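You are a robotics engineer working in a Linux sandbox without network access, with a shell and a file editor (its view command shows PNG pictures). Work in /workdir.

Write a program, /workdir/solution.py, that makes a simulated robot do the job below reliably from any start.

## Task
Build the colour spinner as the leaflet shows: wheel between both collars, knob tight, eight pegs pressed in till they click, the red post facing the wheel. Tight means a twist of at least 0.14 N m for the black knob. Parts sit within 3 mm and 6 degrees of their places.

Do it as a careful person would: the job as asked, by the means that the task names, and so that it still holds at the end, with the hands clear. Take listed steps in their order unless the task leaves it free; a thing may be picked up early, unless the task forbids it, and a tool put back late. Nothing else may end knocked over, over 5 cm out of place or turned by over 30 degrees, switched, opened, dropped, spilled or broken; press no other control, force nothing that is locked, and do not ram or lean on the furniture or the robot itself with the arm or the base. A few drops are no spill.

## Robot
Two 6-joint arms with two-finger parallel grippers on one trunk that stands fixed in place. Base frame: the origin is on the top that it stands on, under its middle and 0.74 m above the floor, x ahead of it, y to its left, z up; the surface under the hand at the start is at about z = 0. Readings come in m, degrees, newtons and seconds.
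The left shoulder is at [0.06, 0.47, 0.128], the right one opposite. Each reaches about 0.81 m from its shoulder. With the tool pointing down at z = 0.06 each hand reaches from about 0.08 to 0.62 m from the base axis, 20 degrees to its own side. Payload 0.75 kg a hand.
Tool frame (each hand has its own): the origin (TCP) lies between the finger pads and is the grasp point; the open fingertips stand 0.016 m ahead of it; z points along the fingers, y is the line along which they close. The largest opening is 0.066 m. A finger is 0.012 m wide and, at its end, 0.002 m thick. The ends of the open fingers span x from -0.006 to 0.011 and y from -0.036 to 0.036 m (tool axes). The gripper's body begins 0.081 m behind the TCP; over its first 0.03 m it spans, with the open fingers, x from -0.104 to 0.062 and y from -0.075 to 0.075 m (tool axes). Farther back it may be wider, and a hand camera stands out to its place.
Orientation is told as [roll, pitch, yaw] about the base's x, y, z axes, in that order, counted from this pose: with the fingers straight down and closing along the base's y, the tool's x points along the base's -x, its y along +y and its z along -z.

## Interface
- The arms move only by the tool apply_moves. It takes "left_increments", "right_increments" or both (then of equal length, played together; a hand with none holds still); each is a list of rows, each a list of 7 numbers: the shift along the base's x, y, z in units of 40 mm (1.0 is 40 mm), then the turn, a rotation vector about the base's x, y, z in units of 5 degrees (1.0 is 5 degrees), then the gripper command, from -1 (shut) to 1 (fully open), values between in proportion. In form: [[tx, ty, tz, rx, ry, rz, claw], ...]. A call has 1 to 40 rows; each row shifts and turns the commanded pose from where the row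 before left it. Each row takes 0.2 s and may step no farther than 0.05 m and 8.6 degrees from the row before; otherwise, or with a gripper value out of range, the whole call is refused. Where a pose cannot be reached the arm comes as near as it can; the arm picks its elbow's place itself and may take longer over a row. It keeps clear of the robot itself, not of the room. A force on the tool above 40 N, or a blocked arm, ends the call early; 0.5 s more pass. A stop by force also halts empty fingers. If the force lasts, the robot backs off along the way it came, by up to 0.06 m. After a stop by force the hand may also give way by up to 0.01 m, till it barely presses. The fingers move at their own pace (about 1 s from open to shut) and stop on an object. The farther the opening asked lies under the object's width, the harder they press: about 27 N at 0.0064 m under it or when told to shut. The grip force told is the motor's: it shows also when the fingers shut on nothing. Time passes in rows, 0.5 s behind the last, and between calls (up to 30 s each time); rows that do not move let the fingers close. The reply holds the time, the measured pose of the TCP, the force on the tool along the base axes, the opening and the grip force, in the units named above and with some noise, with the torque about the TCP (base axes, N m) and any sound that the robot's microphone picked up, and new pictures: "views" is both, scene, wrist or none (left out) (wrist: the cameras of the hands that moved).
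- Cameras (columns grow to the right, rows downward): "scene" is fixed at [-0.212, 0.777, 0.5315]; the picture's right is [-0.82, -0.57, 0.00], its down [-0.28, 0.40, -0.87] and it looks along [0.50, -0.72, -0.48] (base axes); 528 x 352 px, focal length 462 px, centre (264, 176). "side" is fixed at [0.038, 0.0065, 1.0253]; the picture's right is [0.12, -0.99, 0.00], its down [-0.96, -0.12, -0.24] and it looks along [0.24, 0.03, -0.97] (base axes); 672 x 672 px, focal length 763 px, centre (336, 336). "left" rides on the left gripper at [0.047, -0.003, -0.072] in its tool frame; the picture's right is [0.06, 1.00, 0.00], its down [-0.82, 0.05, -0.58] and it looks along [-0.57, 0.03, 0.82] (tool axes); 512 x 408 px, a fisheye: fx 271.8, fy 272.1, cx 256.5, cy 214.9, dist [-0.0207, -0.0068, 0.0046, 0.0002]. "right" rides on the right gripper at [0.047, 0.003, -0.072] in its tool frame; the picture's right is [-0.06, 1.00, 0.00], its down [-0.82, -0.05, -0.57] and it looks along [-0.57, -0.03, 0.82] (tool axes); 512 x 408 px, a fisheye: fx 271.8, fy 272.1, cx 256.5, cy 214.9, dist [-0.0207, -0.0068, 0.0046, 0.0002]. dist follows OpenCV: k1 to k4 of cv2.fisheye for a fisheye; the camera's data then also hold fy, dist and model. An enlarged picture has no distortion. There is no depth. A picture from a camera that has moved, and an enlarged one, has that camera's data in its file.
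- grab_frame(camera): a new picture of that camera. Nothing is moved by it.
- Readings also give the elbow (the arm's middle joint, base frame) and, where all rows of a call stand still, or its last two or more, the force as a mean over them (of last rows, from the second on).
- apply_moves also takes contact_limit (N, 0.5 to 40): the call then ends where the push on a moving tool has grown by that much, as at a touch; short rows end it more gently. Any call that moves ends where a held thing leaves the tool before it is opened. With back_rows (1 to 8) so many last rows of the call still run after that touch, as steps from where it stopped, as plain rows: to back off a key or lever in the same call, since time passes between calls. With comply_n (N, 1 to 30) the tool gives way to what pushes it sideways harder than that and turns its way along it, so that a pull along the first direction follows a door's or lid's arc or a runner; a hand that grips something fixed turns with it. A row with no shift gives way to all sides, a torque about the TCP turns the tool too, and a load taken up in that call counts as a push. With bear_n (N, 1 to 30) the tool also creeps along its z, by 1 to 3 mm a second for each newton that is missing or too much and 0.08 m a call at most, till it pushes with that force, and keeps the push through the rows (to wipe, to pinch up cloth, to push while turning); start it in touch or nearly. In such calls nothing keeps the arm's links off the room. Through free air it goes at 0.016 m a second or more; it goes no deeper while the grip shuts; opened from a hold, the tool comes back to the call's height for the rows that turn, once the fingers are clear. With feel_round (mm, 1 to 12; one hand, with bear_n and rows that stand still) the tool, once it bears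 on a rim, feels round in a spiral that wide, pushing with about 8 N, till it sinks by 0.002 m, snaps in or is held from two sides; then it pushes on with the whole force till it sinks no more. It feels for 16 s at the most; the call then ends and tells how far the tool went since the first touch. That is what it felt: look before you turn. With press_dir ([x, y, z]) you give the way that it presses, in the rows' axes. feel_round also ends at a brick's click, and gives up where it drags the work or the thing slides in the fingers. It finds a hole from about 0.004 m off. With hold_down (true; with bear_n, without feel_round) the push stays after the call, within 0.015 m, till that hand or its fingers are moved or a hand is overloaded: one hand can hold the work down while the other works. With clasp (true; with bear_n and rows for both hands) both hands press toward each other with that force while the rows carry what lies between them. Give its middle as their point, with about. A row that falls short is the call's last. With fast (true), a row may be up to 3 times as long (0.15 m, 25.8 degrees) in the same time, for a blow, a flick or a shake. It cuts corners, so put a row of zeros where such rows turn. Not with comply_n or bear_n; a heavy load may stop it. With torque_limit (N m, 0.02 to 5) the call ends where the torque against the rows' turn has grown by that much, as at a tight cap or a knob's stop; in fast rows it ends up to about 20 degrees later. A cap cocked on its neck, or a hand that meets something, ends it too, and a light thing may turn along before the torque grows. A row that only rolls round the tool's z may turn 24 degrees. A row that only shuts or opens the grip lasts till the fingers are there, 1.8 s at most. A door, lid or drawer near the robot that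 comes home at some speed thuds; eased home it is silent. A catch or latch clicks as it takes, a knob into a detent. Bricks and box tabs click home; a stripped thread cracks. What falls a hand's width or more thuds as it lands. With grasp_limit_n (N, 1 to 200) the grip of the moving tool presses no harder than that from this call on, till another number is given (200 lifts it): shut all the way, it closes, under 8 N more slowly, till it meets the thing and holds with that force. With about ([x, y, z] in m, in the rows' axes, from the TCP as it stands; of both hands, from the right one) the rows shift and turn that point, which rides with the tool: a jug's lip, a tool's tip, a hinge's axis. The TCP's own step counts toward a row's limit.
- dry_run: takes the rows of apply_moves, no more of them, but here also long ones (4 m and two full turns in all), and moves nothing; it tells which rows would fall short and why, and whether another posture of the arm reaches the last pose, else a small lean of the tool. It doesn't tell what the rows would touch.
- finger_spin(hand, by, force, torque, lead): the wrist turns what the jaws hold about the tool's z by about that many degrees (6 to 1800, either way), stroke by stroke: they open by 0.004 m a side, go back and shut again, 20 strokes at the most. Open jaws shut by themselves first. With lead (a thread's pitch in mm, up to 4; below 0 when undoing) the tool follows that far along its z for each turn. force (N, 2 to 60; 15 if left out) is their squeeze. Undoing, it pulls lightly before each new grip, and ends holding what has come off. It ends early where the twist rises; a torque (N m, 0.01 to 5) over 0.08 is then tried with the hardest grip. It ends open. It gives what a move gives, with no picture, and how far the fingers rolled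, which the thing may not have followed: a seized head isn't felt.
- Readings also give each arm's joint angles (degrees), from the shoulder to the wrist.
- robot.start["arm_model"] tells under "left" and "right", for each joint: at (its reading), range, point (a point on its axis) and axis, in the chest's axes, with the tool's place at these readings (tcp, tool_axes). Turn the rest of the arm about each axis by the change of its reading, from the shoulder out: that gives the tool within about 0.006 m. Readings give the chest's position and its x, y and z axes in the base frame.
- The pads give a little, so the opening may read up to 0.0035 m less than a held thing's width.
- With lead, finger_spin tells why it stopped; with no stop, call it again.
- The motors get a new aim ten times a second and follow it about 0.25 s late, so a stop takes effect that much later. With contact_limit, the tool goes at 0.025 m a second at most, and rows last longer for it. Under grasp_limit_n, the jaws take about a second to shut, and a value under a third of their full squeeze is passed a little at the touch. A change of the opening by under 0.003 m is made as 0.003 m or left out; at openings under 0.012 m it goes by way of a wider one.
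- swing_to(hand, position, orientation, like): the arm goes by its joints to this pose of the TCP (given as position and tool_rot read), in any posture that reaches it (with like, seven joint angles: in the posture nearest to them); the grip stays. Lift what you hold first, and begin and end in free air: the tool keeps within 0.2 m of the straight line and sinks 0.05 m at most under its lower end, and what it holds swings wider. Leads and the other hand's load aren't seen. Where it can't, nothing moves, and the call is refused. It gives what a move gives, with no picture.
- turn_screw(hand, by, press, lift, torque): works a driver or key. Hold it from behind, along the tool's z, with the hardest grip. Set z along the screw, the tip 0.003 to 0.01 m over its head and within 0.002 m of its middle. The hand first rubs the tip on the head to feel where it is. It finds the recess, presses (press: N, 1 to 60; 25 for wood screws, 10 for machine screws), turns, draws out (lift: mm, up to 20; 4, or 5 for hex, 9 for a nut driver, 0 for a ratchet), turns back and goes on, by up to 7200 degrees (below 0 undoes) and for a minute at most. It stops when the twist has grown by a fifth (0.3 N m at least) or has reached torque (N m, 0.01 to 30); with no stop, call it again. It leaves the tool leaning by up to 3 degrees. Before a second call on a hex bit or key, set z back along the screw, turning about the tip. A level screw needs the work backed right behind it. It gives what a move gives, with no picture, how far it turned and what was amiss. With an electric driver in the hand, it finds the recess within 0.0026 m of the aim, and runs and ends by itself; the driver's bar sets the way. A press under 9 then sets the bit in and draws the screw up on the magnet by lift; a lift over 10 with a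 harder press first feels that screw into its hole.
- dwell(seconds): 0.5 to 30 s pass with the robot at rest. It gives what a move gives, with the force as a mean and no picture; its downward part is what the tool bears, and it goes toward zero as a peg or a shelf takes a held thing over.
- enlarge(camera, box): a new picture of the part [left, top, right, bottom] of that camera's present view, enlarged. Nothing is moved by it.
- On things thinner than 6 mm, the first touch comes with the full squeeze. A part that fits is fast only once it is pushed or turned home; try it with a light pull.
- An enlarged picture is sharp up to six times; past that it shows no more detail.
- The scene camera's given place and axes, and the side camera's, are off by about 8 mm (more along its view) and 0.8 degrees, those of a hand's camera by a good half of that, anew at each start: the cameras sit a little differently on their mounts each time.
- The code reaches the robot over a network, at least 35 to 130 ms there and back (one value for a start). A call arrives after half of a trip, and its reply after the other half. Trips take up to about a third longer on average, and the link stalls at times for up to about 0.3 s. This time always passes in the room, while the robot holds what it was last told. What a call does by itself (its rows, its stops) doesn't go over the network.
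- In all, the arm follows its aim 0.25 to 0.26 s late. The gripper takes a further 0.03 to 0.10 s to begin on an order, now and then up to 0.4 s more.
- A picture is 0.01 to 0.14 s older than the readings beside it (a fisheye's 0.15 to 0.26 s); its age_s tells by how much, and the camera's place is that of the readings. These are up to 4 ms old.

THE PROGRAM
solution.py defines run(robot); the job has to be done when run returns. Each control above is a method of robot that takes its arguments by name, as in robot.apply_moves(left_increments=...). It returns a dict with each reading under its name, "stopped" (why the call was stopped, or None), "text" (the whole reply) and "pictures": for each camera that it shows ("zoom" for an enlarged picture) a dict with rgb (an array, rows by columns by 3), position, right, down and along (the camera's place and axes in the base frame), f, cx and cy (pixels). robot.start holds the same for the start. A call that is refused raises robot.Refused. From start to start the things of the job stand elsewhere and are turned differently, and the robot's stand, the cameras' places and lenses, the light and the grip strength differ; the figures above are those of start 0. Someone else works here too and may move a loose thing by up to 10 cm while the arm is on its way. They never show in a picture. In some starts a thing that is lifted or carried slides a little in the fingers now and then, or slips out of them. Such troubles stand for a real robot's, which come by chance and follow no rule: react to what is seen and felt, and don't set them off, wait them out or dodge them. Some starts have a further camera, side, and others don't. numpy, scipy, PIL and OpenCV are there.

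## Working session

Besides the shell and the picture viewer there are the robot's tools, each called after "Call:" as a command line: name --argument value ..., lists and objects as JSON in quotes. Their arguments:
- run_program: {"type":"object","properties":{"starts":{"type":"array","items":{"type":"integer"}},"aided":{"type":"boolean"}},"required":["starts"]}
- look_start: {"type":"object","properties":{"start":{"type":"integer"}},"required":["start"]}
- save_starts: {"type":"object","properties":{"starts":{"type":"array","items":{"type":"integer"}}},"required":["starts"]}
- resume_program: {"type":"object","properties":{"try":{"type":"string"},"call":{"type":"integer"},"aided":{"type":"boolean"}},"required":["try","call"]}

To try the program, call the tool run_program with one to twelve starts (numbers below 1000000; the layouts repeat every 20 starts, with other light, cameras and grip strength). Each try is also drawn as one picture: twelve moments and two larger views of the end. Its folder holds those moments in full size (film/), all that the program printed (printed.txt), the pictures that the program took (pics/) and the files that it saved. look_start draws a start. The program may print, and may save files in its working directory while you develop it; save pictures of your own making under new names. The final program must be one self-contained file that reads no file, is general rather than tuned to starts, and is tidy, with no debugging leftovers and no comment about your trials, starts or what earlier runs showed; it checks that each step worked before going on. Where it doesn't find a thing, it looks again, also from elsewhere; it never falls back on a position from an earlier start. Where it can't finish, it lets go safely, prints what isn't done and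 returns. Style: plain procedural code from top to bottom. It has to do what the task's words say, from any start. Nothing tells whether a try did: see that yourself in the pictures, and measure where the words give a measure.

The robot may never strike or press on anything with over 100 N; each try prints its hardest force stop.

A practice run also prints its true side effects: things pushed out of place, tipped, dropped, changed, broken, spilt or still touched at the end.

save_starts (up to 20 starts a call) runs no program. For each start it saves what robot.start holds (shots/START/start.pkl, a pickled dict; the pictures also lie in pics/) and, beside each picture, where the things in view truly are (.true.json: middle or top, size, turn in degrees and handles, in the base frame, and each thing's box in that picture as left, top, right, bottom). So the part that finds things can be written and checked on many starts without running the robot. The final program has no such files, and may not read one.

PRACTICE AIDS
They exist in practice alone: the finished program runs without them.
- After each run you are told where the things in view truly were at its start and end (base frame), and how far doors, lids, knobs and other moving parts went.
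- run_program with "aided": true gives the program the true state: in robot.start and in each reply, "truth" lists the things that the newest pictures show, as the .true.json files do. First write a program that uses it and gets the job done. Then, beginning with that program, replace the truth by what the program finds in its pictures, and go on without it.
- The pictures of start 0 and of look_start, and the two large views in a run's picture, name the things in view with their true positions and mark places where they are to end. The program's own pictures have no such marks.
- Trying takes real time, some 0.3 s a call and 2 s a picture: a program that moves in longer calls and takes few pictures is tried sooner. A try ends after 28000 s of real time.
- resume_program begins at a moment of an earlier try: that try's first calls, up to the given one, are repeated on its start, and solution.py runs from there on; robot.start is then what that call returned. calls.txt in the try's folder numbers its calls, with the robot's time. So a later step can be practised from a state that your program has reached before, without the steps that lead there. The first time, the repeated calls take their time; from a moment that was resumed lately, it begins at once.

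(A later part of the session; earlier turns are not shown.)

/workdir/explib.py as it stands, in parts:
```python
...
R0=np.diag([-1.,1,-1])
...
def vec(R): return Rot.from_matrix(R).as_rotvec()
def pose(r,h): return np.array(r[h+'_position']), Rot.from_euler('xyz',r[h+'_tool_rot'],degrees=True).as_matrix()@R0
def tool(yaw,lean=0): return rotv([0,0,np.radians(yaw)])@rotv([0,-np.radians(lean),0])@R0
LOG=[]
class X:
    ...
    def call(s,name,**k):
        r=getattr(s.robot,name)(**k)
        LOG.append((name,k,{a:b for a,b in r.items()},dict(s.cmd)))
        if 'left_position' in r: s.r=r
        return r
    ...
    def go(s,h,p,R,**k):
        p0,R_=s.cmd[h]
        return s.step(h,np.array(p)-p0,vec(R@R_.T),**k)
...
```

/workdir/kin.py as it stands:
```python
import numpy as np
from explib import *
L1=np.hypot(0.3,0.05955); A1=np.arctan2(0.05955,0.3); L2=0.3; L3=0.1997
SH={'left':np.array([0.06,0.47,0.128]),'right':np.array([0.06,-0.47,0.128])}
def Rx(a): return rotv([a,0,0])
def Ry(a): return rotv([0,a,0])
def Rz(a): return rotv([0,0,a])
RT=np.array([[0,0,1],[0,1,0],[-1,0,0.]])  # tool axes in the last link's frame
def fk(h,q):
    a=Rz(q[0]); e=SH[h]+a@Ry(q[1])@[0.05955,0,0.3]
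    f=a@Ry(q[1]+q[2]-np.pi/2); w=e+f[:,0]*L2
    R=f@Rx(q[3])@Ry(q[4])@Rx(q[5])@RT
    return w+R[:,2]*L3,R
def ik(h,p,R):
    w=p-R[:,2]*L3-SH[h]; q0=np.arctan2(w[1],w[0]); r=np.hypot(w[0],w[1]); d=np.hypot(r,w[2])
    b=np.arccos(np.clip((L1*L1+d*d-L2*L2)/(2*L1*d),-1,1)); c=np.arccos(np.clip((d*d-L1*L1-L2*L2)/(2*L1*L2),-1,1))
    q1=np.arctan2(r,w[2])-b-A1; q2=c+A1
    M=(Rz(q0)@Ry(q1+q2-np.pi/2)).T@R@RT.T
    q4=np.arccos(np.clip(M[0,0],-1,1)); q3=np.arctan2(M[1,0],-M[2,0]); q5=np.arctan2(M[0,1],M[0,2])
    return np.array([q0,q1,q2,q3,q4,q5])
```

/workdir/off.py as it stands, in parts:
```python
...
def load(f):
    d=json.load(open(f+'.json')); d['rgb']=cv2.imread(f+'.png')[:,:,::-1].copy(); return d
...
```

Call:
run_program --starts '[0,3]'

```text
start 0: the program ran to its end; ended at 401 s after 244 calls; force stops 0; side effects: spin foot is still touched; spin board is still touched; picture: runs/005_start0/film.png
truly, at the start (base frame, m): spindle base middle [0.295, 0.139, 0.046], turned -93.0 degrees; brass collar middle [0.34, -0.103, 0.02], turned -90.0 degrees; colour wheel middle [0.321, 0.407, 0.022], turned -99.0 degrees; brass collar middle [0.34, -0.157, 0.02], turned -90.0 degrees; red marker post middle [0.358, -0.046, 0.045], turned -180.0 degrees; black knob middle [0.352, -0.219, 0.028], turned -45.0 degrees; white peg middle [0.28, -0.065, 0.02], turned -90.0 degrees; white peg middle [0.28, -0.11, 0.02], turned -90.0 degrees; white peg middle [0.28, -0.155, 0.02], turned -90.0 degrees; white peg middle [0.28, -0.2, 0.02], turned -90.0 degrees; white peg middle [0.232, -0.065, 0.02], turned -90.0 degrees; white peg middle [0.232, -0.11, 0.02], turned -90.0 degrees; white peg middle [0.232, -0.155, 0.02], turned -90.0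 degrees; white peg middle [0.232, -0.2, 0.02], turned -90.0 degrees; peg board middle [0.29, -0.133, 0.007], turned -90.0 degrees; colour spinner leaflet middle [0.586, 0.203, 0.133], turned -84.0 degrees
truly, at the end (base frame, m): spindle base middle [0.295, 0.14, 0.046], turned -93.0 degrees; brass collar middle [0.34, -0.13, 0.02], turned -90.0 degrees; colour wheel middle [0.331, 0.399, 0.022], turned -94.0 degrees; brass collar middle [0.34, -0.184, 0.02], turned -90.0 degrees; red marker post middle [0.357, -0.084, 0.045], turned -180.0 degrees; black knob middle [0.353, -0.247, 0.028], turned -45.0 degrees; white peg middle [0.271, -0.103, 0.021], turned -42.0 degrees; white peg middle [0.28, -0.139, 0.02], turned -90.0 degrees; white peg middle [0.281, -0.184, 0.02], turned -90.0 degrees; white peg middle [0.281, -0.228, 0.02], turned -94.0 degrees; white peg middle [0.232, -0.095, 0.02], turned -93.0 degrees; white peg middle [0.253, -0.166, 0.021], turned -150.0 degrees; white peg middle [0.217, -0.19, 0.021], turned -57.0 degrees; white peg middle [0.233, -0.229, 0.02], turned -96.0 degrees; peg board middle [0.29, -0.161, 0.007], turned -90.0 degrees; wheel tray middle [0.335, 0.397, 0.007], turned -93.0 degrees
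 l t 2.2 p [248.3 329.2 126.8] err [-1.7 -0.8 -3.2] [0.7 0.7 0.2] F [1.7, -1.5, 0.0] w 0.0659 0.0 q [36.9, -19.2, 0.0, 129.6, -0.1, 70.7, -2.9] 
 r t 3.8 p [287.7  44.5 128.4] err [ -2.3  -5.5 -11.6] [-1.5  1.  -0.1] F [-1.0, -3.2, -0.4] w 0.0659 0.0 q [66.1, 27.0, 0.0, 73.8, 0.3, 56.0, 0.1] 
 r t 202.6 p [ 277.6 -199.5  112.1] err [-2.4  0.5 -7.9] [-1.3  1.1  0.4] F [2.6, 2.8, -0.3] w 0.0659 0.1 q [51.4, -10.8, 0.0, 128.3, -0.6, 39.3, 1.3] 
 l t 204.4 p [298.8 135.2 132.1] err [-1.2  5.2 -7.9] [ 1.1  1.  -0.1] F [-1.6, 3.4, -1.3] w 0.0659 0.0 q [54.4, 13.1, 0.0, 91.3, 0.2, 77.1, -0.8]

start 3: the program ran to its end; ended at 397 s after 244 calls; force stops 0; side effects: spin foot is still touched; spin board is still touched; picture: runs/005_start3/film.png
truly, at the start (base frame, m): spindle base middle [0.291, 0.133, 0.046], turned -104.0 degrees; brass collar middle [0.34, -0.091, 0.02], turned -38.0 degrees; colour wheel middle [0.303, 0.407, 0.022], turned -96.0 degrees; brass collar middle [0.344, -0.164, 0.02], turned 118.0 degrees; red marker post middle [0.345, -0.044, 0.045], turned -177.0 degrees; black knob middle [0.336, -0.214, 0.028], turned -87.0 degrees; white peg middle [0.269, -0.067, 0.02], turned -87.0 degrees; white peg middle [0.271, -0.112, 0.02], turned -87.0 degrees; white peg middle [0.273, -0.157, 0.02], turned -87.0 degrees; white peg middle [0.275, -0.202, 0.02], turned -87.0 degrees; white peg middle [0.221, -0.07, 0.02], turned -87.0 degrees; white peg middle [0.223, -0.114, 0.02], turned -87.0 degrees; white peg middle [0.225, -0.159, 0.02], turned -87.0 degrees; white peg middle [0.227, -0.204, 0.02], turned -87.0 degrees; peg board middle [0.282, -0.134, 0.007], turned -87.0 degrees; colour spinner leaflet middle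 [0.573, 0.088, 0.133], turned -91.0 degrees
truly, at the end (base frame, m): spindle base middle [0.29, 0.134, 0.046], turned -104.0 degrees; brass collar middle [0.34, -0.125, 0.02], turned -40.0 degrees; colour wheel middle [0.347, 0.374, 0.022], turned -85.0 degrees; brass collar middle [0.343, -0.197, 0.02], turned 116.0 degrees; red marker post middle [0.357, -0.08, 0.04], turned -179.0 degrees; black knob middle [0.332, -0.248, 0.028], turned -89.0 degrees; white peg middle [0.258, -0.1, 0.021], turned -89.0 degrees; white peg middle [0.264, -0.161, 0.021], turned 113.0 degrees; white peg middle [0.283, -0.114, 0.021], turned -14.0 degrees; white peg middle [0.286, -0.235, 0.021], turned -107.0 degrees; white peg middle [0.22, -0.128, 0.021], turned 112.0 degrees; white peg middle [0.223, -0.146, 0.02], turned -118.0 degrees; white peg middle [0.256, -0.221, 0.021], turned -64.0 degrees; white peg middle [0.226, -0.237, 0.02], turned -151.0 degrees; peg board middle [0.281, -0.168, 0.007], turned -89.0 degrees; wheel tray middle [0.335, 0.382, 0.007], turned -87.0 degrees
 l t 2.6 p [248.6 329.8 126.9] err [-1.4 -0.2 -3.1] [0.6 0.9 0. ] F [1.9, -1.2, -0.1] w 0.066 0.0 q [36.6, -19.2, 0.0, 129.5, 0.0, 70.8, -3.5] 
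 r t 4.0 p [286.5  45.8 128. ] err [ -3.5  -4.2 -12. ] [-1.7  0.9 -0.2] F [-1.9, -4.2, -0.6] w 0.066 0.0 q [66.3, 27.2, 0.0, 73.5, -0.1, 56.3, 0.5] 
 r t 200.2 p [ 278.  -200.   112.5] err [-2.   0.  -7.5] [-1.2  0.8  0.5] F [1.3, 1.9, -0.8] w 0.066 0.0 q [51.4, -11.0, 0.0, 128.5, -0.8, 39.0, 1.3] 
 l t 201.9 p [298.5 135.7 132.3] err [-1.5  5.7 -7.7] [ 1.2  0.9 -0.1] F [-1.8, 2.5, -0.8] w 0.066 0.0 q [54.5, 13.0, 0.0, 91.5, 0.0, 77.1, -0.7]
```

```bash
cd /workdir; python3 -c "
from kin import *
np.set_printoptions(precision=2,suppress=True,linewidth=200)
D=pickle.load(open('runs/005_start0/pulse.pkl','rb'))
for h in ('right','left'):
  E=[d for d in D if d[0]==h]
  print([int(fk(h,d[3])[0][2]*1000) for d in E[::6]])
  for d in E[:26]: print(h[0],d[1],np.degrees(d[4]),np.degrees(d[5]-d[3]),int(fk(h,d[3])[0][2]*1000))
"
```

```text
[128, 75, 44, 43, 43, 43, 42, 42, 41, 41, 40, 39, 39, 39, 38, 38, 37, 37, 37, 37, 112, 82, 61, 50, 32, 32, 32, 31, 32, 32, 31, 31, 31, 31, 31, 31, 30, 30, 30, 30]
r 0 [ 0.52 -0.33  0.14 -1.7   0.51  0.08] [ 0.05  0.45  0.4  -0.17  0.05 -0.04] 128
r 1 [-0.47 -0.    0.   -0.   -0.    0.  ] [-0.08  0.56  0.62  0.04 -0.09 -0.1 ] 121
r 3 [ 0.03 -1.38  0.35  1.    0.23  0.83] [0.   0.28 0.77 0.48 0.14 0.3 ] 111
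r 0 [ 0.   -0.86  0.    0.    0.    0.  ] [0.02 0.14 0.95 0.01 0.11 0.02] 104
r 1 [-0.49 -1.51  0.99  1.3   0.75 -0.06] [0.04 0.38 1.02 0.29 0.49 0.08] 96
r 3 [-0.    0.    0.85  0.   -0.   -0.  ] [-0.02  0.53  0.98  0.03  0.19 -0.03] 86
r 0 [ 0.52  1.39  0.45 -0.92  0.54 -0.58] [ 0.05  1.42  0.61 -0.04  0.08 -0.11] 75
r 1 [ 0.   -0.   -0.   -1.78 -0.   -0.  ] [-0.03  0.55  0.22 -0.17  0.03 -0.13] 58
r 3 [ 0.59  0.48  0.87 -0.57  0.09 -0.61] [ 0.01  0.67  0.28  0.03 -0.04 -0.59] 52
r 0 [ 0.   -0.   -0.   -0.    0.33 -0.  ] [ 0.02  0.06 -0.1  -0.03  0.14  0.13] 44
r 1 [-0.62 -1.07 -0.61 -0.67 -0.37  0.15] [-0.3  -0.03  0.05 -0.24 -0.32  0.13] 44
r 3 [ 0.    0.   -0.   -0.   -0.   -0.73] [-0.06  0.03 -0.05  0.18  0.02 -0.36] 44
r 0 [ 0.74 -0.35 -0.57  1.25 -0.75  0.47] [ 0.02  0.04  0.04  0.5  -0.29  0.13] 44
r 1 [ 0.2  0.   0.  -0.  -0.   0. ] [ 0.01 -0.    0.02 -0.   -0.02  0.01] 44
r 3 [-0.19  0.01 -1.35 -0.02  0.94 -0.43] [-0.05  0.4  -0.79  0.12  0.89 -0.1 ] 43
r 0 [ 0.   -0.86  0.    0.    0.    0.  ] [ 0.   -0.03  0.05 -0.07 -0.03  0.34] 44
r 1 [-0.6  -1.    0.17 -0.4   0.58  0.21] [-0.04 -0.11  0.23  0.11 -0.22  0.  ] 44
r 3 [-0.    0.    0.11  0.    0.    0.  ] [ 0.01  0.01  0.01 -0.03 -0.02  0.12] 43
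r 0 [-0.55  0.04 -1.    0.78 -0.45 -0.73] [-0.05  0.07 -0.14  0.27 -0.02 -0.3 ] 43
r 1 [ 0.    0.    0.    1.24  0.   -0.  ] [-0.21 -0.03  0.1   0.62 -0.08  0.05] 44
r 3 [-0.34 -1.45  0.67  0.54  0.21 -0.93] [-0.14 -0.23  0.48  0.42 -0.23 -0.47] 43
r 0 [-0.   -0.   -0.    0.   -0.37 -0.  ] [-0.    0.06 -0.12 -0.    0.16  0.01] 43
r 1 [-0.59 -0.41 -0.45  1.35 -0.16 -0.84] [-0.3  -0.04  0.17  0.92 -0.3  -0.81] 43
r 3 [ 0.    0.   -0.    0.    0.    0.83] [ 0.01  0.04 -0.08 -0.05  0.13  0.24] 43
r 0 [ 0.23  1.61 -0.42  0.92 -0.87 -0.67] [-0.12 -0.03  0.05  0.49 -0.21 -0.31] 43
r 1 [ 0.75 -0.    0.   -0.   -0.    0.  ] [ 0.02 -0.    0.03 -0.03 -0.03  0.13] 43
[126, 102, 88, 69, 65, 58, 49, 39, 33, 28, 22, 16, 16, 15, 15, 15, 14, 14, 14, 14, 132, 91, 62, 39, 39, 39, 39, 39, 39, 40, 39, 39, 39, 39, 39, 39, 39, 39, 39, 39]
l 0 [ 0.02  1.62 -1.    1.62 -0.38 -0.15] [ 0.06  0.99  0.11  0.48 -0.22  0.  ] 126
l 1 [-0.27  0.   -0.   -0.   -0.   -0.  ] [-0.04  0.18  0.09 -0.1  -0.07 -0.  ] 121
l 3 [ 0.74  0.81  0.12 -0.8  -0.68  0.94] [ 0.18  0.79  0.34 -0.16 -0.42  0.33] 120
l 0 [-0.   0.1 -0.  -0.   0.   0. ] [-0.01  0.29  0.16  0.03 -0.04  0.07] 115
l 1 [-0.56  1.15  0.51  1.03 -0.62  0.6 ] [-0.21  0.83  0.74  0.32 -0.29  0.17] 113
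l 3 [-0.   -0.    0.41  0.    0.   -0.  ] [ 0.03  0.38  0.68 -0.15 -0.25  0.07] 106
l 0 [ 0.63 -0.28  0.25 -1.71  0.35  0.84] [ 0.19  0.03  0.33 -0.49 -0.03  0.36] 102
l 1 [ 0.   -0.    0.   -1.21 -0.   -0.  ] [-0.06  0.14  0.22 -0.32  0.05 -0.15] 100
l 3 [-0.63  0.48 -0.33  0.81  0.31 -0.14] [-0.45  0.5   0.11  0.15  0.08 -0.11] 99
l 0 [ 0.   -0.   -0.   -0.   -0.48  0.  ] [-0.06  0.24  0.17  0.01 -0.11 -0.06] 96
l 1 [ 0.14  1.22  0.63 -0.49 -0.1  -0.26] [ 0.04  0.92  0.63 -0.15  0.06 -0.21] 95
l 3 [0.   0.   0.   0.   0.   0.84] [-0.02  0.17  0.03  0.03  0.1   0.06] 89
l 0 [ 0.01  1.03 -0.57  0.97  0.05 -0.7 ] [-0.04  0.85  0.08  0.38 -0.15 -0.09] 88
l 1 [-0.5 -0.  -0.   0.  -0.   0. ] [ 0.01  0.26  0.14 -0.07 -0.1   0.13] 84
l 3 [-0.48  1.76  0.72 -0.5   0.28 -0.24] [-0.    1.05  0.85 -0.09  0.01  0.  ] 83
l 0 [ 0.   -0.21 -0.    0.   -0.   -0.  ] [-0.04  0.15 -0.02  0.1  -0.04 -0.08] 76
l 1 [-0.22  0.94 -1.33 -0.19 -0.26 -0.05] [ 0.02  0.92 -0.05 -0.06 -0.27  0.04] 75
l 3 [ 0.    0.    0.29 -0.    0.   -0.  ] [-0.11  0.23  0.38  0.01 -0.01 -0.12] 72
l 0 [-0.75 -1.13  0.49  0.25 -0.68  0.9 ] [-0.28 -0.07  0.5  -0.01 -0.23  0.31] 69
l 1 [-0.   -0.   -0.    0.13 -0.    0.  ] [-0.05  0.18 -0.03  0.01  0.15 -0.06] 68
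l 3 [-0.61 -0.5  -1.14  0.36 -0.48 -0.47] [-0.39  0.04 -0.14 -0.1  -0.3  -0.24] 67
l 0 [-0.    0.   -0.   -0.   -0.96 -0.  ] [ 0.05  0.32  0.07  0.   -0.49  0.04] 67
l 1 [ 0.52 -1.58 -1.14  1.67  0.51 -0.32] [ 0.29 -0.18 -0.04  0.46 -0.11  0.02] 66
l 3 [ 0.    0.   -0.   -0.   -0.   -0.82] [ 0.    0.2   0.2  -0.09 -0.1   0.03] 66
l 0 [ 0.27  0.69 -0.94 -1.71 -0.87  0.93] [ 0.27  0.74 -0.06 -0.11 -0.17  0.3 ] 65
l 1 [-0.36  0.    0.   -0.   -0.    0.  ] [0.02 0.23 0.06 0.05 0.01 0.09] 62
```

```bash
cd /workdir; ls -la --time-style=full-iso runs/005_start0 runs/005_start3 | cut -c30-; ls -la --time-style=full-iso runs/004_start0/pics | cut -c30- | awk 'NR%4==0'; ls -la --time-style=full-iso runs/004_start0 | cut -c30-
```

```text
096 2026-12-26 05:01:48.156522383 +0000 .
096 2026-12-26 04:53:25.076503996 +0000 ..
671 1970-01-01 00:00:00.000000000 +0000 calls.txt
096 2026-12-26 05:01:48.128522382 +0000 film
537 1970-01-01 00:00:00.000000000 +0000 film.png
096 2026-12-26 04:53:24.469503088 +0000 pics
594 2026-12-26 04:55:52.936509400 +0000 printed.txt
551 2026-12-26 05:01:17.220521252 +0000 pulse.pkl
994 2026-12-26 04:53:24.144656858 +0000 solution.py



096 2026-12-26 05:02:23.540523676 +0000 .
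096 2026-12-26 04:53:25.076503996 +0000 ..
670 1970-01-01 00:00:00.000000000 +0000 calls.txt
096 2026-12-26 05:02:23.516523675 +0000 film
062 1970-01-01 00:00:00.000000000 +0000 film.png
096 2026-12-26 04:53:25.430827591 +0000 pics
591 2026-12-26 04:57:01.972511923 +0000 printed.txt
551 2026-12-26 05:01:52.004522523 +0000 pulse.pkl
994 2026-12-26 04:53:25.081099192 +0000 solution.py
75 1970-01-01 00:00:00.000000000 +0000 000_left.json
97 1970-01-01 00:00:00.000000000 +0000 000_scene.json
75 1970-01-01 00:00:00.000000000 +0000 002_right.json
73 1970-01-01 00:00:00.000000000 +0000 004_right.json
74 1970-01-01 00:00:00.000000000 +0000 007_right.json
76 1970-01-01 00:00:00.000000000 +0000 009_right.json
75 1970-01-01 00:00:00.000000000 +0000 068_right.json
74 1970-01-01 00:00:00.000000000 +0000 111_left.json
76 1970-01-01 00:00:00.000000000 +0000 114_left.json
76 1970-01-01 00:00:00.000000000 +0000 117_left.json
76 1970-01-01 00:00:00.000000000 +0000 120_left.json
74 1970-01-01 00:00:00.000000000 +0000 123_left.json

4096 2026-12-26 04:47:03.408490046 +0000 .
4096 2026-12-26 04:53:25.076503996 +0000 ..
2343 1970-01-01 00:00:00.000000000 +0000 calls.txt
4096 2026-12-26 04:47:03.376490045 +0000 film
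1523 1970-01-01 00:00:00.000000000 +0000 film.png
1147 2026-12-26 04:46:56.776489804 +0000 log.pkl
4096 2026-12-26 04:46:56.738296939 +0000 pics
6683 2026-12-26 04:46:56.752489803 +0000 printed.txt
3075 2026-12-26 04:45:33.230468516 +0000 solution.py
```

```bash
cd /workdir; cat >> explib.py <<'EOF'
def rpy(R): return [float(v) for v in Rot.from_matrix(R@R0.T).as_euler('xyz',degrees=True)]
EOF
(cat explib.py; tail -n +3 kin.py; cat <<'EOF'
def run(robot):
    x=X(robot); rng=np.random.default_rng(1); out=[]; pics=[]
    def play(Q,tag):
        rows={}
        for h in Q:
            rows[h+'_increments']=[]
            for qq in Q[h]:
                p,R=fk(h,qq); p0,R_=x.cmd[h]; x.cmd[h]=(p,R)
                rows[h+'_increments'].append([*map(float,(p-p0)/.04),*map(float,np.degrees(vec(R@R_.T))/5),1])
        x.call('apply_moves',**rows)
        for h in Q: out.append((tag,h,np.array(Q[h]),ik(h,*pose(x.r,h)),x.r[h+'_contact_force'],x.r[h+'_moment']))
    T={'left':([0.28,0.3,0.19],tool(-40,0)),'right':([0.29,0.02,0.18],tool(66,25))}
    for h in T:
        p,R=T[h]
        r=x.call('swing_to',hand=h,position=p,orientation=rpy(R)); x.cmd[h]=(np.array(p),R)
    q0={h:ik(h,np.array(T[h][0]),T[h][1]) for h in T}
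    D=np.radians([.9,1.8,1.5,2.2,1,1])
    for it in range(24):
        s=(1 if it<12 else -1)*np.array([1,1,-1,1,1,1]); d=np.radians(rng.uniform(-.2,.2,6))
        play({h:[q0[h]-s*D]*2+[q0[h]+d+s*D*.4]*2 for h in T},'A')
    s=np.array([1,1,-1,1,1,1]); c=-.4
    for it in range(40):
        c+=.05 if it<24 else -.08
        play({h:[q0[h]+c*s*D] for h in T},'B')
    def shot(h,p,y,l):
        x.go(h,p,tool(y,l),hold=3,views='wrist'); d=x.r['pictures'][h]
        pics.append((h,{k:v for k,v in d.items() if k!='rgb'},cv2.imencode('.png',d['rgb'][:,:,::-1])[1],{k:v for k,v in x.r.items() if k not in('pictures','text')},x.cmd[h])); LOG.clear()
    th={}
    for t in robot.start['truth']: th[t['name']]=np.array(t['centre'])
    B=th['spindle base']; W=th['colour wheel']; K=th['red marker post']+[-.068,-.087,0]
    def az(h,p): return np.degrees(np.arctan2(p[1]-SH[h][1],p[0]-SH[h][0]))
    h='right'
    for d,y,l in [((0,0,.24),0,0),((0,0,.16),0,0),((0,-.05,.11),None,0),((-.05,-.06,.075),None,25),((0,-.06,.075),None,25),((0,-.02,.11),None,30),((.05,-.07,.10),None,20),((0,-.04,.13),90,15),((-.05,0,.13),20,15)]:
        p=np.r_[K[:2]+d[:2],d[2]]; shot(h,p,az(h,p) if y is None else y,l)
    x.go('left',[W[0],W[1],.22],tool(0))
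    for d,y,l in [((0,-.08,.2),None,20),((0,-.04,.15),None,30),((0,0,.14),None,35),((0,-.07,.13),50,25)]:
        p=np.r_[B[:2]+d[:2],d[2]]; shot(h,p,az(h,p) if y is None else y,l)
    x.go(h,[.25,-.25,.2],tool(45))
    h='left'
    for d,y,l in [((0,0,.22),0,0),((0,0,.09),0,0),((0,-.02,.12),-50,0),((0,-.02,.12),40,0),((0,0,.12),-10,25)]:
        p=np.r_[W[:2]+d[:2],d[2]]; shot(h,p,y,l)
    for d,y,l in [((0,.03,.24),0,0),((0,.03,.16),-50,0),((0,0,.135),-50,0),((0,0,.135),0,0),((0,0,.135),-110,0),((0,0,.15),-50,20)]:
        p=np.r_[B[:2]+d[:2],d[2]]; shot(h,p,y,l)
    shot(h,[K[0],-.04,.15],-65,20)
    pickle.dump((out,pics,robot.start['truth']),open('data.pkl','wb'))
EOF
) > solution.py
```

```text
(no output)
```

Call:
run_program --starts '[0,1,2,3,5,6,9,10,13,16]' --aided true

```text
start 0: the program ran to its end; ended at 132 s after 93 calls; force stops 0; side effects: none; picture: runs/006_start0/film.png
truly, at the start (base frame, m): spindle base middle [0.295, 0.139, 0.046], turned -93.0 degrees; brass collar middle [0.34, -0.103, 0.02], turned -90.0 degrees; colour wheel middle [0.321, 0.407, 0.022], turned -99.0 degrees; brass collar middle [0.34, -0.157, 0.02], turned -90.0 degrees; red marker post middle [0.358, -0.046, 0.045], turned -180.0 degrees; black knob middle [0.352, -0.219, 0.028], turned -45.0 degrees; white peg middle [0.28, -0.065, 0.02], turned -90.0 degrees; white peg middle [0.28, -0.11, 0.02], turned -90.0 degrees; white peg middle [0.28, -0.155, 0.02], turned -90.0 degrees; white peg middle [0.28, -0.2, 0.02], turned -90.0 degrees; white peg middle [0.232, -0.065, 0.02], turned -90.0 degrees; white peg middle [0.232, -0.11, 0.02], turned -90.0 degrees; white peg middle [0.232, -0.155, 0.02], turned -90.0 degrees; white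 peg middle [0.232, -0.2, 0.02], turned -90.0 degrees; peg board middle [0.29, -0.133, 0.007], turned -90.0 degrees; colour spinner leaflet middle [0.586, 0.203, 0.133], turned -84.0 degrees
truly, at the end (base frame, m): spindle base middle [0.295, 0.139, 0.046], turned -93.0 degrees; brass collar middle [0.34, -0.103, 0.02], turned -90.0 degrees; colour wheel middle [0.321, 0.407, 0.022], turned -99.0 degrees; brass collar middle [0.34, -0.157, 0.02], turned -90.0 degrees; red marker post middle [0.358, -0.046, 0.045], turned -180.0 degrees; black knob middle [0.352, -0.219, 0.028], turned -45.0 degrees; white peg middle [0.28, -0.065, 0.02], turned -90.0 degrees; white peg middle [0.28, -0.11, 0.02], turned -90.0 degrees; white peg middle [0.28, -0.155, 0.02], turned -90.0 degrees; white peg middle [0.28, -0.2, 0.02], turned -90.0 degrees; white peg middle [0.232, -0.065, 0.02], turned -90.0 degrees; white peg middle [0.232, -0.11, 0.02], turned -90.0 degrees; white peg middle [0.232, -0.155, 0.02], turned -90.0 degrees; white peg middle [0.232, -0.2, 0.02], turned -90.0 degrees; peg board middle [0.29, -0.133, 0.007], turned -90.0 degrees; colour spinner leaflet middle [0.586, 0.203, 0.133], turned -84.0 degrees

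start 1: the program ran to its end; ended at 132 s after 93 calls; force stops 0; side effects: none; picture: runs/006_start1/film.png
truly, at the start (base frame, m): spindle base middle [0.249, 0.131, 0.046], turned 11.0 degrees; brass collar middle [0.334, -0.102, 0.02], turned -89.0 degrees; colour wheel middle [0.322, 0.41, 0.022], turned 125.0 degrees; brass collar middle [0.335, -0.156, 0.02], turned -89.0 degrees; red marker post middle [0.351, -0.045, 0.045], turned -179.0 degrees; black knob middle [0.336, -0.214, 0.028], turned -89.0 degrees; white peg middle [0.274, -0.065, 0.02], turned -89.0 degrees; white peg middle [0.274, -0.11, 0.02], turned -89.0 degrees; white peg middle [0.275, -0.155, 0.02], turned -89.0 degrees; white peg middle [0.275, -0.2, 0.02], turned -89.0 degrees; white peg middle [0.226, -0.066, 0.02], turned -89.0 degrees; white peg middle [0.226, -0.111, 0.02], turned -89.0 degrees; white peg middle [0.227, -0.156, 0.02], turned -89.0 degrees; white peg middle [0.227, -0.201, 0.02], turned -89.0 degrees; colour spinner leaflet middle [0.589, 0.078, 0.133], turned -86.0 degrees; peg board middle [0.285, -0.133, 0.007], turned -89.0 degrees
truly, at the end (base frame, m): spindle base middle [0.249, 0.131, 0.046], turned 11.0 degrees; brass collar middle [0.334, -0.102, 0.02], turned -89.0 degrees; colour wheel middle [0.322, 0.41, 0.022], turned 125.0 degrees; brass collar middle [0.335, -0.156, 0.02], turned -89.0 degrees; red marker post middle [0.351, -0.045, 0.045], turned -179.0 degrees; black knob middle [0.336, -0.214, 0.028], turned -89.0 degrees; white peg middle [0.274, -0.065, 0.02], turned -89.0 degrees; white peg middle [0.274, -0.11, 0.02], turned -89.0 degrees; white peg middle [0.275, -0.155, 0.02], turned -89.0 degrees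; white peg middle [0.275, -0.2, 0.02], turned -89.0 degrees; white peg middle [0.226, -0.066, 0.02], turned -89.0 degrees; white peg middle [0.226, -0.111, 0.02], turned -89.0 degrees; white peg middle [0.227, -0.156, 0.02], turned -89.0 degrees; white peg middle [0.227, -0.201, 0.02], turned -89.0 degrees; peg board middle [0.285, -0.133, 0.007], turned -89.0 degrees; colour spinner leaflet middle [0.589, 0.078, 0.133], turned -86.0 degrees

start 2: the program ran to its end; ended at 132 s after 93 calls; force stops 0; side effects: none; picture: runs/006_start2/film.png
truly, at the start (base frame, m): spindle base middle [0.321, 0.132, 0.046], turned -157.0 degrees; brass collar middle [0.34, -0.103, 0.02], turned -90.0 degrees; colour wheel middle [0.29, 0.415, 0.022], turned -91.0 degrees; brass collar middle [0.352, -0.144, 0.02], turned 34.0 degrees; red marker post middle [0.358, -0.046, 0.045], turned -180.0 degrees; black knob middle [0.34, -0.215, 0.028], turned -90.0 degrees; white peg middle [0.28, -0.065, 0.02], turned -90.0 degrees; white peg middle [0.28, -0.11, 0.02], turned -90.0 degrees; white peg middle [0.28, -0.155, 0.02], turned -90.0 degrees; white peg middle [0.28, -0.2, 0.02], turned -90.0 degrees; white peg middle [0.232, -0.065, 0.02], turned -90.0 degrees; white peg middle [0.232, -0.11, 0.02], turned -90.0 degrees; white peg middle [0.232, -0.155, 0.02], turned -90.0 degrees; white peg middle [0.232, -0.2, 0.02], turned -90.0 degrees; peg board middle [0.29, -0.133, 0.007], turned -90.0 degrees; colour spinner leaflet middle [0.595, 0.092, 0.133], turned -93.0 degrees
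truly, at the end (base frame, m): spindle base middle [0.321, 0.132, 0.046], turned -157.0 degrees; brass collar middle [0.34, -0.103, 0.02], turned -90.0 degrees; colour wheel middle [0.29, 0.415, 0.022], turned -91.0 degrees; brass collar middle [0.352, -0.144, 0.02], turned 34.0 degrees; red marker post middle [0.358, -0.046, 0.045], turned -180.0 degrees; black knob middle [0.34, -0.215, 0.028], turned -90.0 degrees; white peg middle [0.28, -0.065, 0.02], turned -90.0 degrees; white peg middle [0.28, -0.11, 0.02], turned -90.0 degrees; white peg middle [0.28, -0.155, 0.02], turned -90.0 degrees; white peg middle [0.28, -0.2, 0.02], turned -90.0 degrees; white peg middle [0.232, -0.065, 0.02], turned -90.0 degrees; white peg middle [0.232, -0.11, 0.02], turned -90.0 degrees; white peg middle [0.232, -0.155, 0.02], turned -90.0 degrees; white peg middle [0.232, -0.2, 0.02], turned -90.0 degrees; peg board middle [0.29, -0.133, 0.007], turned -90.0 degrees; colour spinner leaflet middle [0.595, 0.092, 0.133], turned -93.0 degrees

start 3: the program ran to its end; ended at 131 s after 93 calls; force stops 0; side effects: none; picture: runs/006_start3/film.png
truly, at the start (base frame, m): spindle base middle [0.291, 0.133, 0.046], turned -104.0 degrees; brass collar middle [0.34, -0.091, 0.02], turned -38.0 degrees; colour wheel middle [0.303, 0.407, 0.022], turned -96.0 degrees; brass collar middle [0.344, -0.164, 0.02], turned 118.0 degrees; red marker post middle [0.345, -0.044, 0.045], turned -177.0 degrees; black knob middle [0.336, -0.214, 0.028], turned -87.0 degrees; white peg middle [0.269, -0.067, 0.02], turned -87.0 degrees; white peg middle [0.271, -0.112, 0.02], turned -87.0 degrees; white peg middle [0.273, -0.157, 0.02], turned -87.0 degrees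; white peg middle [0.275, -0.202, 0.02], turned -87.0 degrees; white peg middle [0.221, -0.07, 0.02], turned -87.0 degrees; white peg middle [0.223, -0.114, 0.02], turned -87.0 degrees; white peg middle [0.225, -0.159, 0.02], turned -87.0 degrees; white peg middle [0.227, -0.204, 0.02], turned -87.0 degrees; peg board middle [0.282, -0.134, 0.007], turned -87.0 degrees; colour spinner leaflet middle [0.573, 0.088, 0.133], turned -91.0 degrees
truly, at the end (base frame, m): spindle base middle [0.291, 0.133, 0.046], turned -104.0 degrees; brass collar middle [0.34, -0.091, 0.02], turned -38.0 degrees; colour wheel middle [0.303, 0.407, 0.022], turned -96.0 degrees; brass collar middle [0.344, -0.164, 0.02], turned 118.0 degrees; red marker post middle [0.345, -0.044, 0.045], turned -177.0 degrees; black knob middle [0.336, -0.214, 0.028], turned -87.0 degrees; white peg middle [0.269, -0.067, 0.02], turned -87.0 degrees; white peg middle [0.271, -0.112, 0.02], turned -87.0 degrees; white peg middle [0.273, -0.157, 0.02], turned -87.0 degrees; white peg middle [0.275, -0.202, 0.02], turned -87.0 degrees; white peg middle [0.221, -0.07, 0.02], turned -87.0 degrees; white peg middle [0.223, -0.114, 0.02], turned -87.0 degrees; white peg middle [0.225, -0.159, 0.02], turned -87.0 degrees; white peg middle [0.227, -0.204, 0.02], turned -87.0 degrees; peg board middle [0.282, -0.134, 0.007], turned -87.0 degrees; colour spinner leaflet middle [0.573, 0.088, 0.133], turned -91.0 degrees

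start 5: the program ran to its end; ended at 132 s after 93 calls; force stops 0; side effects: none; picture: runs/006_start5/film.png
truly, at the start (base frame, m): spindle base middle [0.277, 0.11, 0.046], turned 175.0 degrees; brass collar middle [0.294, -0.104, 0.02], turned -95.0 degrees; colour wheel middle [0.27, 0.413, 0.022], turned -99.0 degrees; brass collar middle [0.289, -0.158, 0.02], turned -95.0 degrees; red marker post middle [0.316, -0.049, 0.045], turned 175.0 degrees; black knob middle [0.284, -0.216, 0.028], turned -95.0 degrees; white peg middle [0.237, -0.062, 0.02], turned -95.0 degrees; white peg middle [0.233, -0.107, 0.02], turned -95.0 degrees; white peg middle [0.229, -0.152, 0.02], turned -95.0 degrees; white peg middle [0.226, -0.196, 0.02], turned -95.0 degrees; white peg middle [0.189, -0.058, 0.02], turned -95.0 degrees; white peg middle [0.186, -0.103, 0.02], turned -95.0 degrees; white peg middle [0.182, -0.147, 0.02], turned -95.0 degrees; white peg middle [0.178, -0.192, 0.02], turned -95.0 degrees; colour spinner leaflet middle [0.535, 0.103, 0.133], turned -86.0 degrees; peg board middle [0.241, -0.13, 0.007], turned -95.0 degrees
truly, at the end (base frame, m): spindle base middle [0.277, 0.11, 0.046], turned 175.0 degrees; brass collar middle [0.294, -0.104, 0.02], turned -95.0 degrees; colour wheel middle [0.27, 0.413, 0.022], turned -99.0 degrees; brass collar middle [0.289, -0.158, 0.02], turned -95.0 degrees; red marker post middle [0.316, -0.049, 0.045], turned 175.0 degrees; black knob middle [0.284, -0.216, 0.028], turned -95.0 degrees; white peg middle [0.237, -0.062, 0.02], turned -95.0 degrees; white peg middle [0.233, -0.107, 0.02], turned -95.0 degrees; white peg middle [0.229, -0.152, 0.02], turned -95.0 degrees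; white peg middle [0.226, -0.196, 0.02], turned -95.0 degrees; white peg middle [0.189, -0.058, 0.02], turned -95.0 degrees; white peg middle [0.186, -0.103, 0.02], turned -95.0 degrees; white peg middle [0.182, -0.147, 0.02], turned -95.0 degrees; white peg middle [0.178, -0.192, 0.02], turned -95.0 degrees; peg board middle [0.241, -0.13, 0.007], turned -95.0 degrees; colour spinner leaflet middle [0.535, 0.103, 0.133], turned -86.0 degrees

start 6: the program ran to its end; ended at 132 s after 93 calls; force stops 0; side effects: none; picture: runs/006_start6/film.png
truly, at the start (base frame, m): spindle base middle [0.239, 0.123, 0.046], turned 156.0 degrees; brass collar middle [0.34, -0.103, 0.02], turned -90.0 degrees; colour wheel middle [0.307, 0.433, 0.022], turned -83.0 degrees; brass collar middle [0.327, -0.163, 0.02], turned -13.0 degrees; red marker post middle [0.358, -0.046, 0.045], turned 180.0 degrees; black knob middle [0.34, -0.215, 0.028], turned -90.0 degrees; white peg middle [0.28, -0.065, 0.02], turned -90.0 degrees; white peg middle [0.28, -0.11, 0.02], turned -90.0 degrees; white peg middle [0.28, -0.155, 0.02], turned -90.0 degrees; white peg middle [0.28, -0.2, 0.02], turned -90.0 degrees; white peg middle [0.232, -0.066, 0.02], turned -90.0 degrees; white peg middle [0.232, -0.111, 0.02], turned -90.0 degrees; white peg middle [0.232, -0.156, 0.02], turned -90.0 degrees; white peg middle [0.232, -0.201, 0.02], turned -90.0 degrees; peg board middle [0.29, -0.133, 0.007], turned -90.0 degrees; colour spinner leaflet middle [0.584, 0.165, 0.133], turned -92.0 degrees
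truly, at the end (base frame, m): spindle base middle [0.239, 0.123, 0.046], turned 156.0 degrees; brass collar middle [0.34, -0.103, 0.02], turned -90.0 degrees; colour wheel middle [0.307, 0.433, 0.022], turned -83.0 degrees; brass collar middle [0.327, -0.163, 0.02], turned -13.0 degrees; red marker post middle [0.358, -0.046, 0.045], turned 180.0 degrees; black knob middle [0.34, -0.215, 0.028], turned -90.0 degrees; white peg middle [0.28, -0.065, 0.02], turned -90.0 degrees; white peg middle [0.28, -0.11, 0.02], turned -90.0 degrees; white peg middle [0.28, -0.155, 0.02], turned -90.0 degrees; white peg middle [0.28, -0.2, 0.02], turned -90.0 degrees; white peg middle [0.232, -0.066, 0.02], turned -90.0 degrees; white peg middle [0.232, -0.111, 0.02], turned -90.0 degrees; white peg middle [0.232, -0.156, 0.02], turned -90.0 degrees; white peg middle [0.232, -0.201, 0.02], turned -90.0 degrees; peg board middle [0.29, -0.133, 0.007], turned -90.0 degrees; colour spinner leaflet middle [0.584, 0.165, 0.133], turned -92.0 degrees

start 9: the program ran to its end; ended at 131 s after 93 calls; force stops 0; side effects: none; picture: runs/006_start9/film.png
truly, at the start (base frame, m): spindle base middle [0.312, 0.131, 0.046], turned 173.0 degrees; brass collar middle [0.34, -0.103, 0.02], turned -90.0 degrees; colour wheel middle [0.341, 0.408, 0.022], turned -96.0 degrees; brass collar middle [0.34, -0.157, 0.02], turned -90.0 degrees; red marker post middle [0.358, -0.046, 0.045], turned -180.0 degrees; black knob middle [0.321, -0.224, 0.028], turned -63.0 degrees; white peg middle [0.28, -0.065, 0.02], turned -90.0 degrees; white peg middle [0.28, -0.11, 0.02], turned -90.0 degrees; white peg middle [0.28, -0.155, 0.02], turned -90.0 degrees; white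 peg middle [0.28, -0.2, 0.02], turned -90.0 degrees; white peg middle [0.232, -0.065, 0.02], turned -90.0 degrees; white peg middle [0.232, -0.11, 0.02], turned -90.0 degrees; white peg middle [0.232, -0.155, 0.02], turned -90.0 degrees; white peg middle [0.232, -0.2, 0.02], turned -90.0 degrees; peg board middle [0.29, -0.133, 0.007], turned -90.0 degrees; colour spinner leaflet middle [0.574, 0.249, 0.133], turned -91.0 degrees
truly, at the end (base frame, m): spindle base middle [0.312, 0.131, 0.046], turned 173.0 degrees; brass collar middle [0.34, -0.103, 0.02], turned -90.0 degrees; colour wheel middle [0.341, 0.408, 0.022], turned -96.0 degrees; brass collar middle [0.34, -0.157, 0.02], turned -90.0 degrees; red marker post middle [0.358, -0.046, 0.045], turned -180.0 degrees; black knob middle [0.321, -0.224, 0.028], turned -63.0 degrees; white peg middle [0.28, -0.065, 0.02], turned -90.0 degrees; white peg middle [0.28, -0.11, 0.02], turned -90.0 degrees; white peg middle [0.28, -0.155, 0.02], turned -90.0 degrees; white peg middle [0.28, -0.2, 0.02], turned -90.0 degrees; white peg middle [0.232, -0.065, 0.02], turned -90.0 degrees; white peg middle [0.232, -0.11, 0.02], turned -90.0 degrees; white peg middle [0.232, -0.155, 0.02], turned -90.0 degrees; white peg middle [0.232, -0.2, 0.02], turned -90.0 degrees; peg board middle [0.29, -0.133, 0.007], turned -90.0 degrees; colour spinner leaflet middle [0.574, 0.249, 0.133], turned -91.0 degrees

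start 10: the program ran to its end; ended at 134 s after 93 calls; force stops 0; side effects: none; picture: runs/006_start10/film.png
truly, at the start (base frame, m): spindle base middle [0.264, 0.026, 0.046], turned -93.0 degrees; brass collar middle [0.34, -0.203, 0.02], turned -90.0 degrees; colour wheel middle [0.305, 0.306, 0.022], turned -95.0 degrees; brass collar middle [0.34, -0.257, 0.02], turned -90.0 degrees; red marker post middle [0.358, -0.146, 0.045], turned -180.0 degrees; black knob middle [0.34, -0.315, 0.028], turned -90.0 degrees; white peg middle [0.28, -0.165, 0.02], turned -90.0 degrees; white peg middle [0.28, -0.21, 0.02], turned -90.0 degrees; white peg middle [0.28, -0.255, 0.02], turned -90.0 degrees; white peg middle [0.28, -0.3, 0.02], turned -90.0 degrees; white peg middle [0.232, -0.165, 0.02], turned -90.0 degrees; white peg middle [0.232, -0.21, 0.02], turned -90.0 degrees; white peg middle [0.232, -0.255, 0.02], turned -90.0 degrees; white peg middle [0.232, -0.3, 0.02], turned -90.0 degrees; red t-shirt middle [0.344, 0.576, 0.05], its own corners (two of the hem, then the upper outer ends) [[0.301, 0.478, 0.006], [0.319, 0.51, 0.005], [0.384, 0.48, 0.034], [0.369, 0.48, 0.008]], the middle of its top edge [0.366, 0.635, 0.083], 12% lying open; washing basket middle [0.35, 0.58, 0.043], turned -180.0 degrees
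truly, at the end (base frame, m): spindle base middle [0.264, 0.026, 0.046], turned -93.0 degrees; brass collar middle [0.34, -0.203, 0.02], turned -90.0 degrees; colour wheel middle [0.305, 0.306, 0.022], turned -95.0 degrees; brass collar middle [0.34, -0.257, 0.02], turned -90.0 degrees; red marker post middle [0.358, -0.146, 0.045], turned -180.0 degrees; black knob middle [0.34, -0.315, 0.028], turned -90.0 degrees; white peg middle [0.28, -0.165, 0.02], turned -90.0 degrees; white peg middle [0.28, -0.21, 0.02], turned -90.0 degrees; white peg middle [0.28, -0.255, 0.02], turned -90.0 degrees; white peg middle [0.28, -0.3, 0.02], turned -90.0 degrees; white peg middle [0.232, -0.165, 0.02], turned -90.0 degrees; white peg middle [0.232, -0.21, 0.02], turned -90.0 degrees; white peg middle [0.232, -0.255, 0.02], turned -90.0 degrees; white peg middle [0.232, -0.3, 0.02], turned -90.0 degrees; peg board middle [0.29, -0.233, 0.007], turned -90.0 degrees; colour spinner leaflet middle [0.552, 0.143, 0.133], turned -96.0 degrees

start 13: the program ran to its end; ended at 138 s after 93 calls; force stops 0; side effects: none; picture: runs/006_start13/film.png
truly, at the start (base frame, m): spindle base middle [0.287, 0.117, 0.046], turned -92.0 degrees; brass collar middle [0.345, -0.112, 0.02], turned 44.0 degrees; colour wheel middle [0.317, 0.397, 0.022], turned -95.0 degrees; brass collar middle [0.34, -0.157, 0.02], turned -90.0 degrees; red marker post middle [0.358, -0.046, 0.045], turned 180.0 degrees; black knob middle [0.345, -0.2, 0.028], turned 7.0 degrees; white peg middle [0.28, -0.065, 0.02], turned -90.0 degrees; white peg middle [0.28, -0.11, 0.02], turned -90.0 degrees; white peg middle [0.28, -0.156, 0.02], turned -90.0 degrees; white peg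 middle [0.28, -0.2, 0.02], turned -90.0 degrees; white peg middle [0.232, -0.066, 0.02], turned -90.0 degrees; white peg middle [0.232, -0.111, 0.02], turned -90.0 degrees; white peg middle [0.232, -0.156, 0.02], turned -90.0 degrees; white peg middle [0.232, -0.201, 0.02], turned -90.0 degrees; peg board middle [0.29, -0.133, 0.007], turned -90.0 degrees; colour spinner leaflet middle [0.569, 0.056, 0.133], turned -93.0 degrees
truly, at the end (base frame, m): spindle base middle [0.287, 0.117, 0.046], turned -92.0 degrees; brass collar middle [0.345, -0.112, 0.02], turned 44.0 degrees; colour wheel middle [0.317, 0.397, 0.022], turned -95.0 degrees; brass collar middle [0.34, -0.157, 0.02], turned -90.0 degrees; red marker post middle [0.358, -0.046, 0.045], turned 180.0 degrees; black knob middle [0.345, -0.2, 0.028], turned 7.0 degrees; white peg middle [0.28, -0.065, 0.02], turned -90.0 degrees; white peg middle [0.28, -0.11, 0.02], turned -90.0 degrees; white peg middle [0.28, -0.156, 0.02], turned -90.0 degrees; white peg middle [0.28, -0.2, 0.02], turned -90.0 degrees; white peg middle [0.232, -0.066, 0.02], turned -90.0 degrees; white peg middle [0.232, -0.111, 0.02], turned -90.0 degrees; white peg middle [0.232, -0.156, 0.02], turned -90.0 degrees; white peg middle [0.232, -0.201, 0.02], turned -90.0 degrees; peg board middle [0.29, -0.133, 0.007], turned -90.0 degrees; colour spinner leaflet middle [0.569, 0.056, 0.133], turned -93.0 degrees

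start 16: the program ran to its end; ended at 134 s after 93 calls; force stops 0; side effects: none; picture: runs/006_start16/film.png
truly, at the start (base frame, m): spindle base middle [0.252, 0.114, 0.046], turned -86.0 degrees; brass collar middle [0.321, -0.092, 0.02], turned 58.0 degrees; colour wheel middle [0.307, 0.386, 0.022], turned -70.0 degrees; brass collar middle [0.34, -0.157, 0.02], turned -90.0 degrees; red marker post middle [0.358, -0.046, 0.045], turned 180.0 degrees; black knob middle [0.325, -0.213, 0.028], turned -53.0 degrees; white peg middle [0.28, -0.065, 0.02], turned -90.0 degrees; white peg middle [0.28, -0.11, 0.02], turned -90.0 degrees; white peg middle [0.28, -0.156, 0.02], turned -90.0 degrees; white peg middle [0.28, -0.2, 0.02], turned -90.0 degrees; white peg middle [0.232, -0.066, 0.02], turned -90.0 degrees; white peg middle [0.232, -0.111, 0.02], turned -90.0 degrees; white peg middle [0.232, -0.156, 0.02], turned -90.0 degrees; white peg middle [0.232, -0.201, 0.02], turned -90.0 degrees; peg board middle [0.29, -0.133, 0.007], turned -90.0 degrees; colour spinner leaflet middle [0.59, 0.227, 0.133], turned -88.0 degrees
truly, at the end (base frame, m): spindle base middle [0.252, 0.114, 0.046], turned -86.0 degrees; brass collar middle [0.321, -0.092, 0.02], turned 58.0 degrees; colour wheel middle [0.307, 0.386, 0.022], turned -70.0 degrees; brass collar middle [0.34, -0.157, 0.02], turned -90.0 degrees; red marker post middle [0.358, -0.046, 0.045], turned 180.0 degrees; black knob middle [0.325, -0.213, 0.028], turned -53.0 degrees; white peg middle [0.28, -0.065, 0.02], turned -90.0 degrees; white peg middle [0.28, -0.11, 0.02], turned -90.0 degrees; white peg middle [0.28, -0.156, 0.02], turned -90.0 degrees; white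 peg middle [0.28, -0.2, 0.02], turned -90.0 degrees; white peg middle [0.232, -0.066, 0.02], turned -90.0 degrees; white peg middle [0.232, -0.111, 0.02], turned -90.0 degrees; white peg middle [0.232, -0.156, 0.02], turned -90.0 degrees; white peg middle [0.232, -0.201, 0.02], turned -90.0 degrees; peg board middle [0.29, -0.133, 0.007], turned -90.0 degrees; colour spinner leaflet middle [0.59, 0.227, 0.133], turned -88.0 degrees
```

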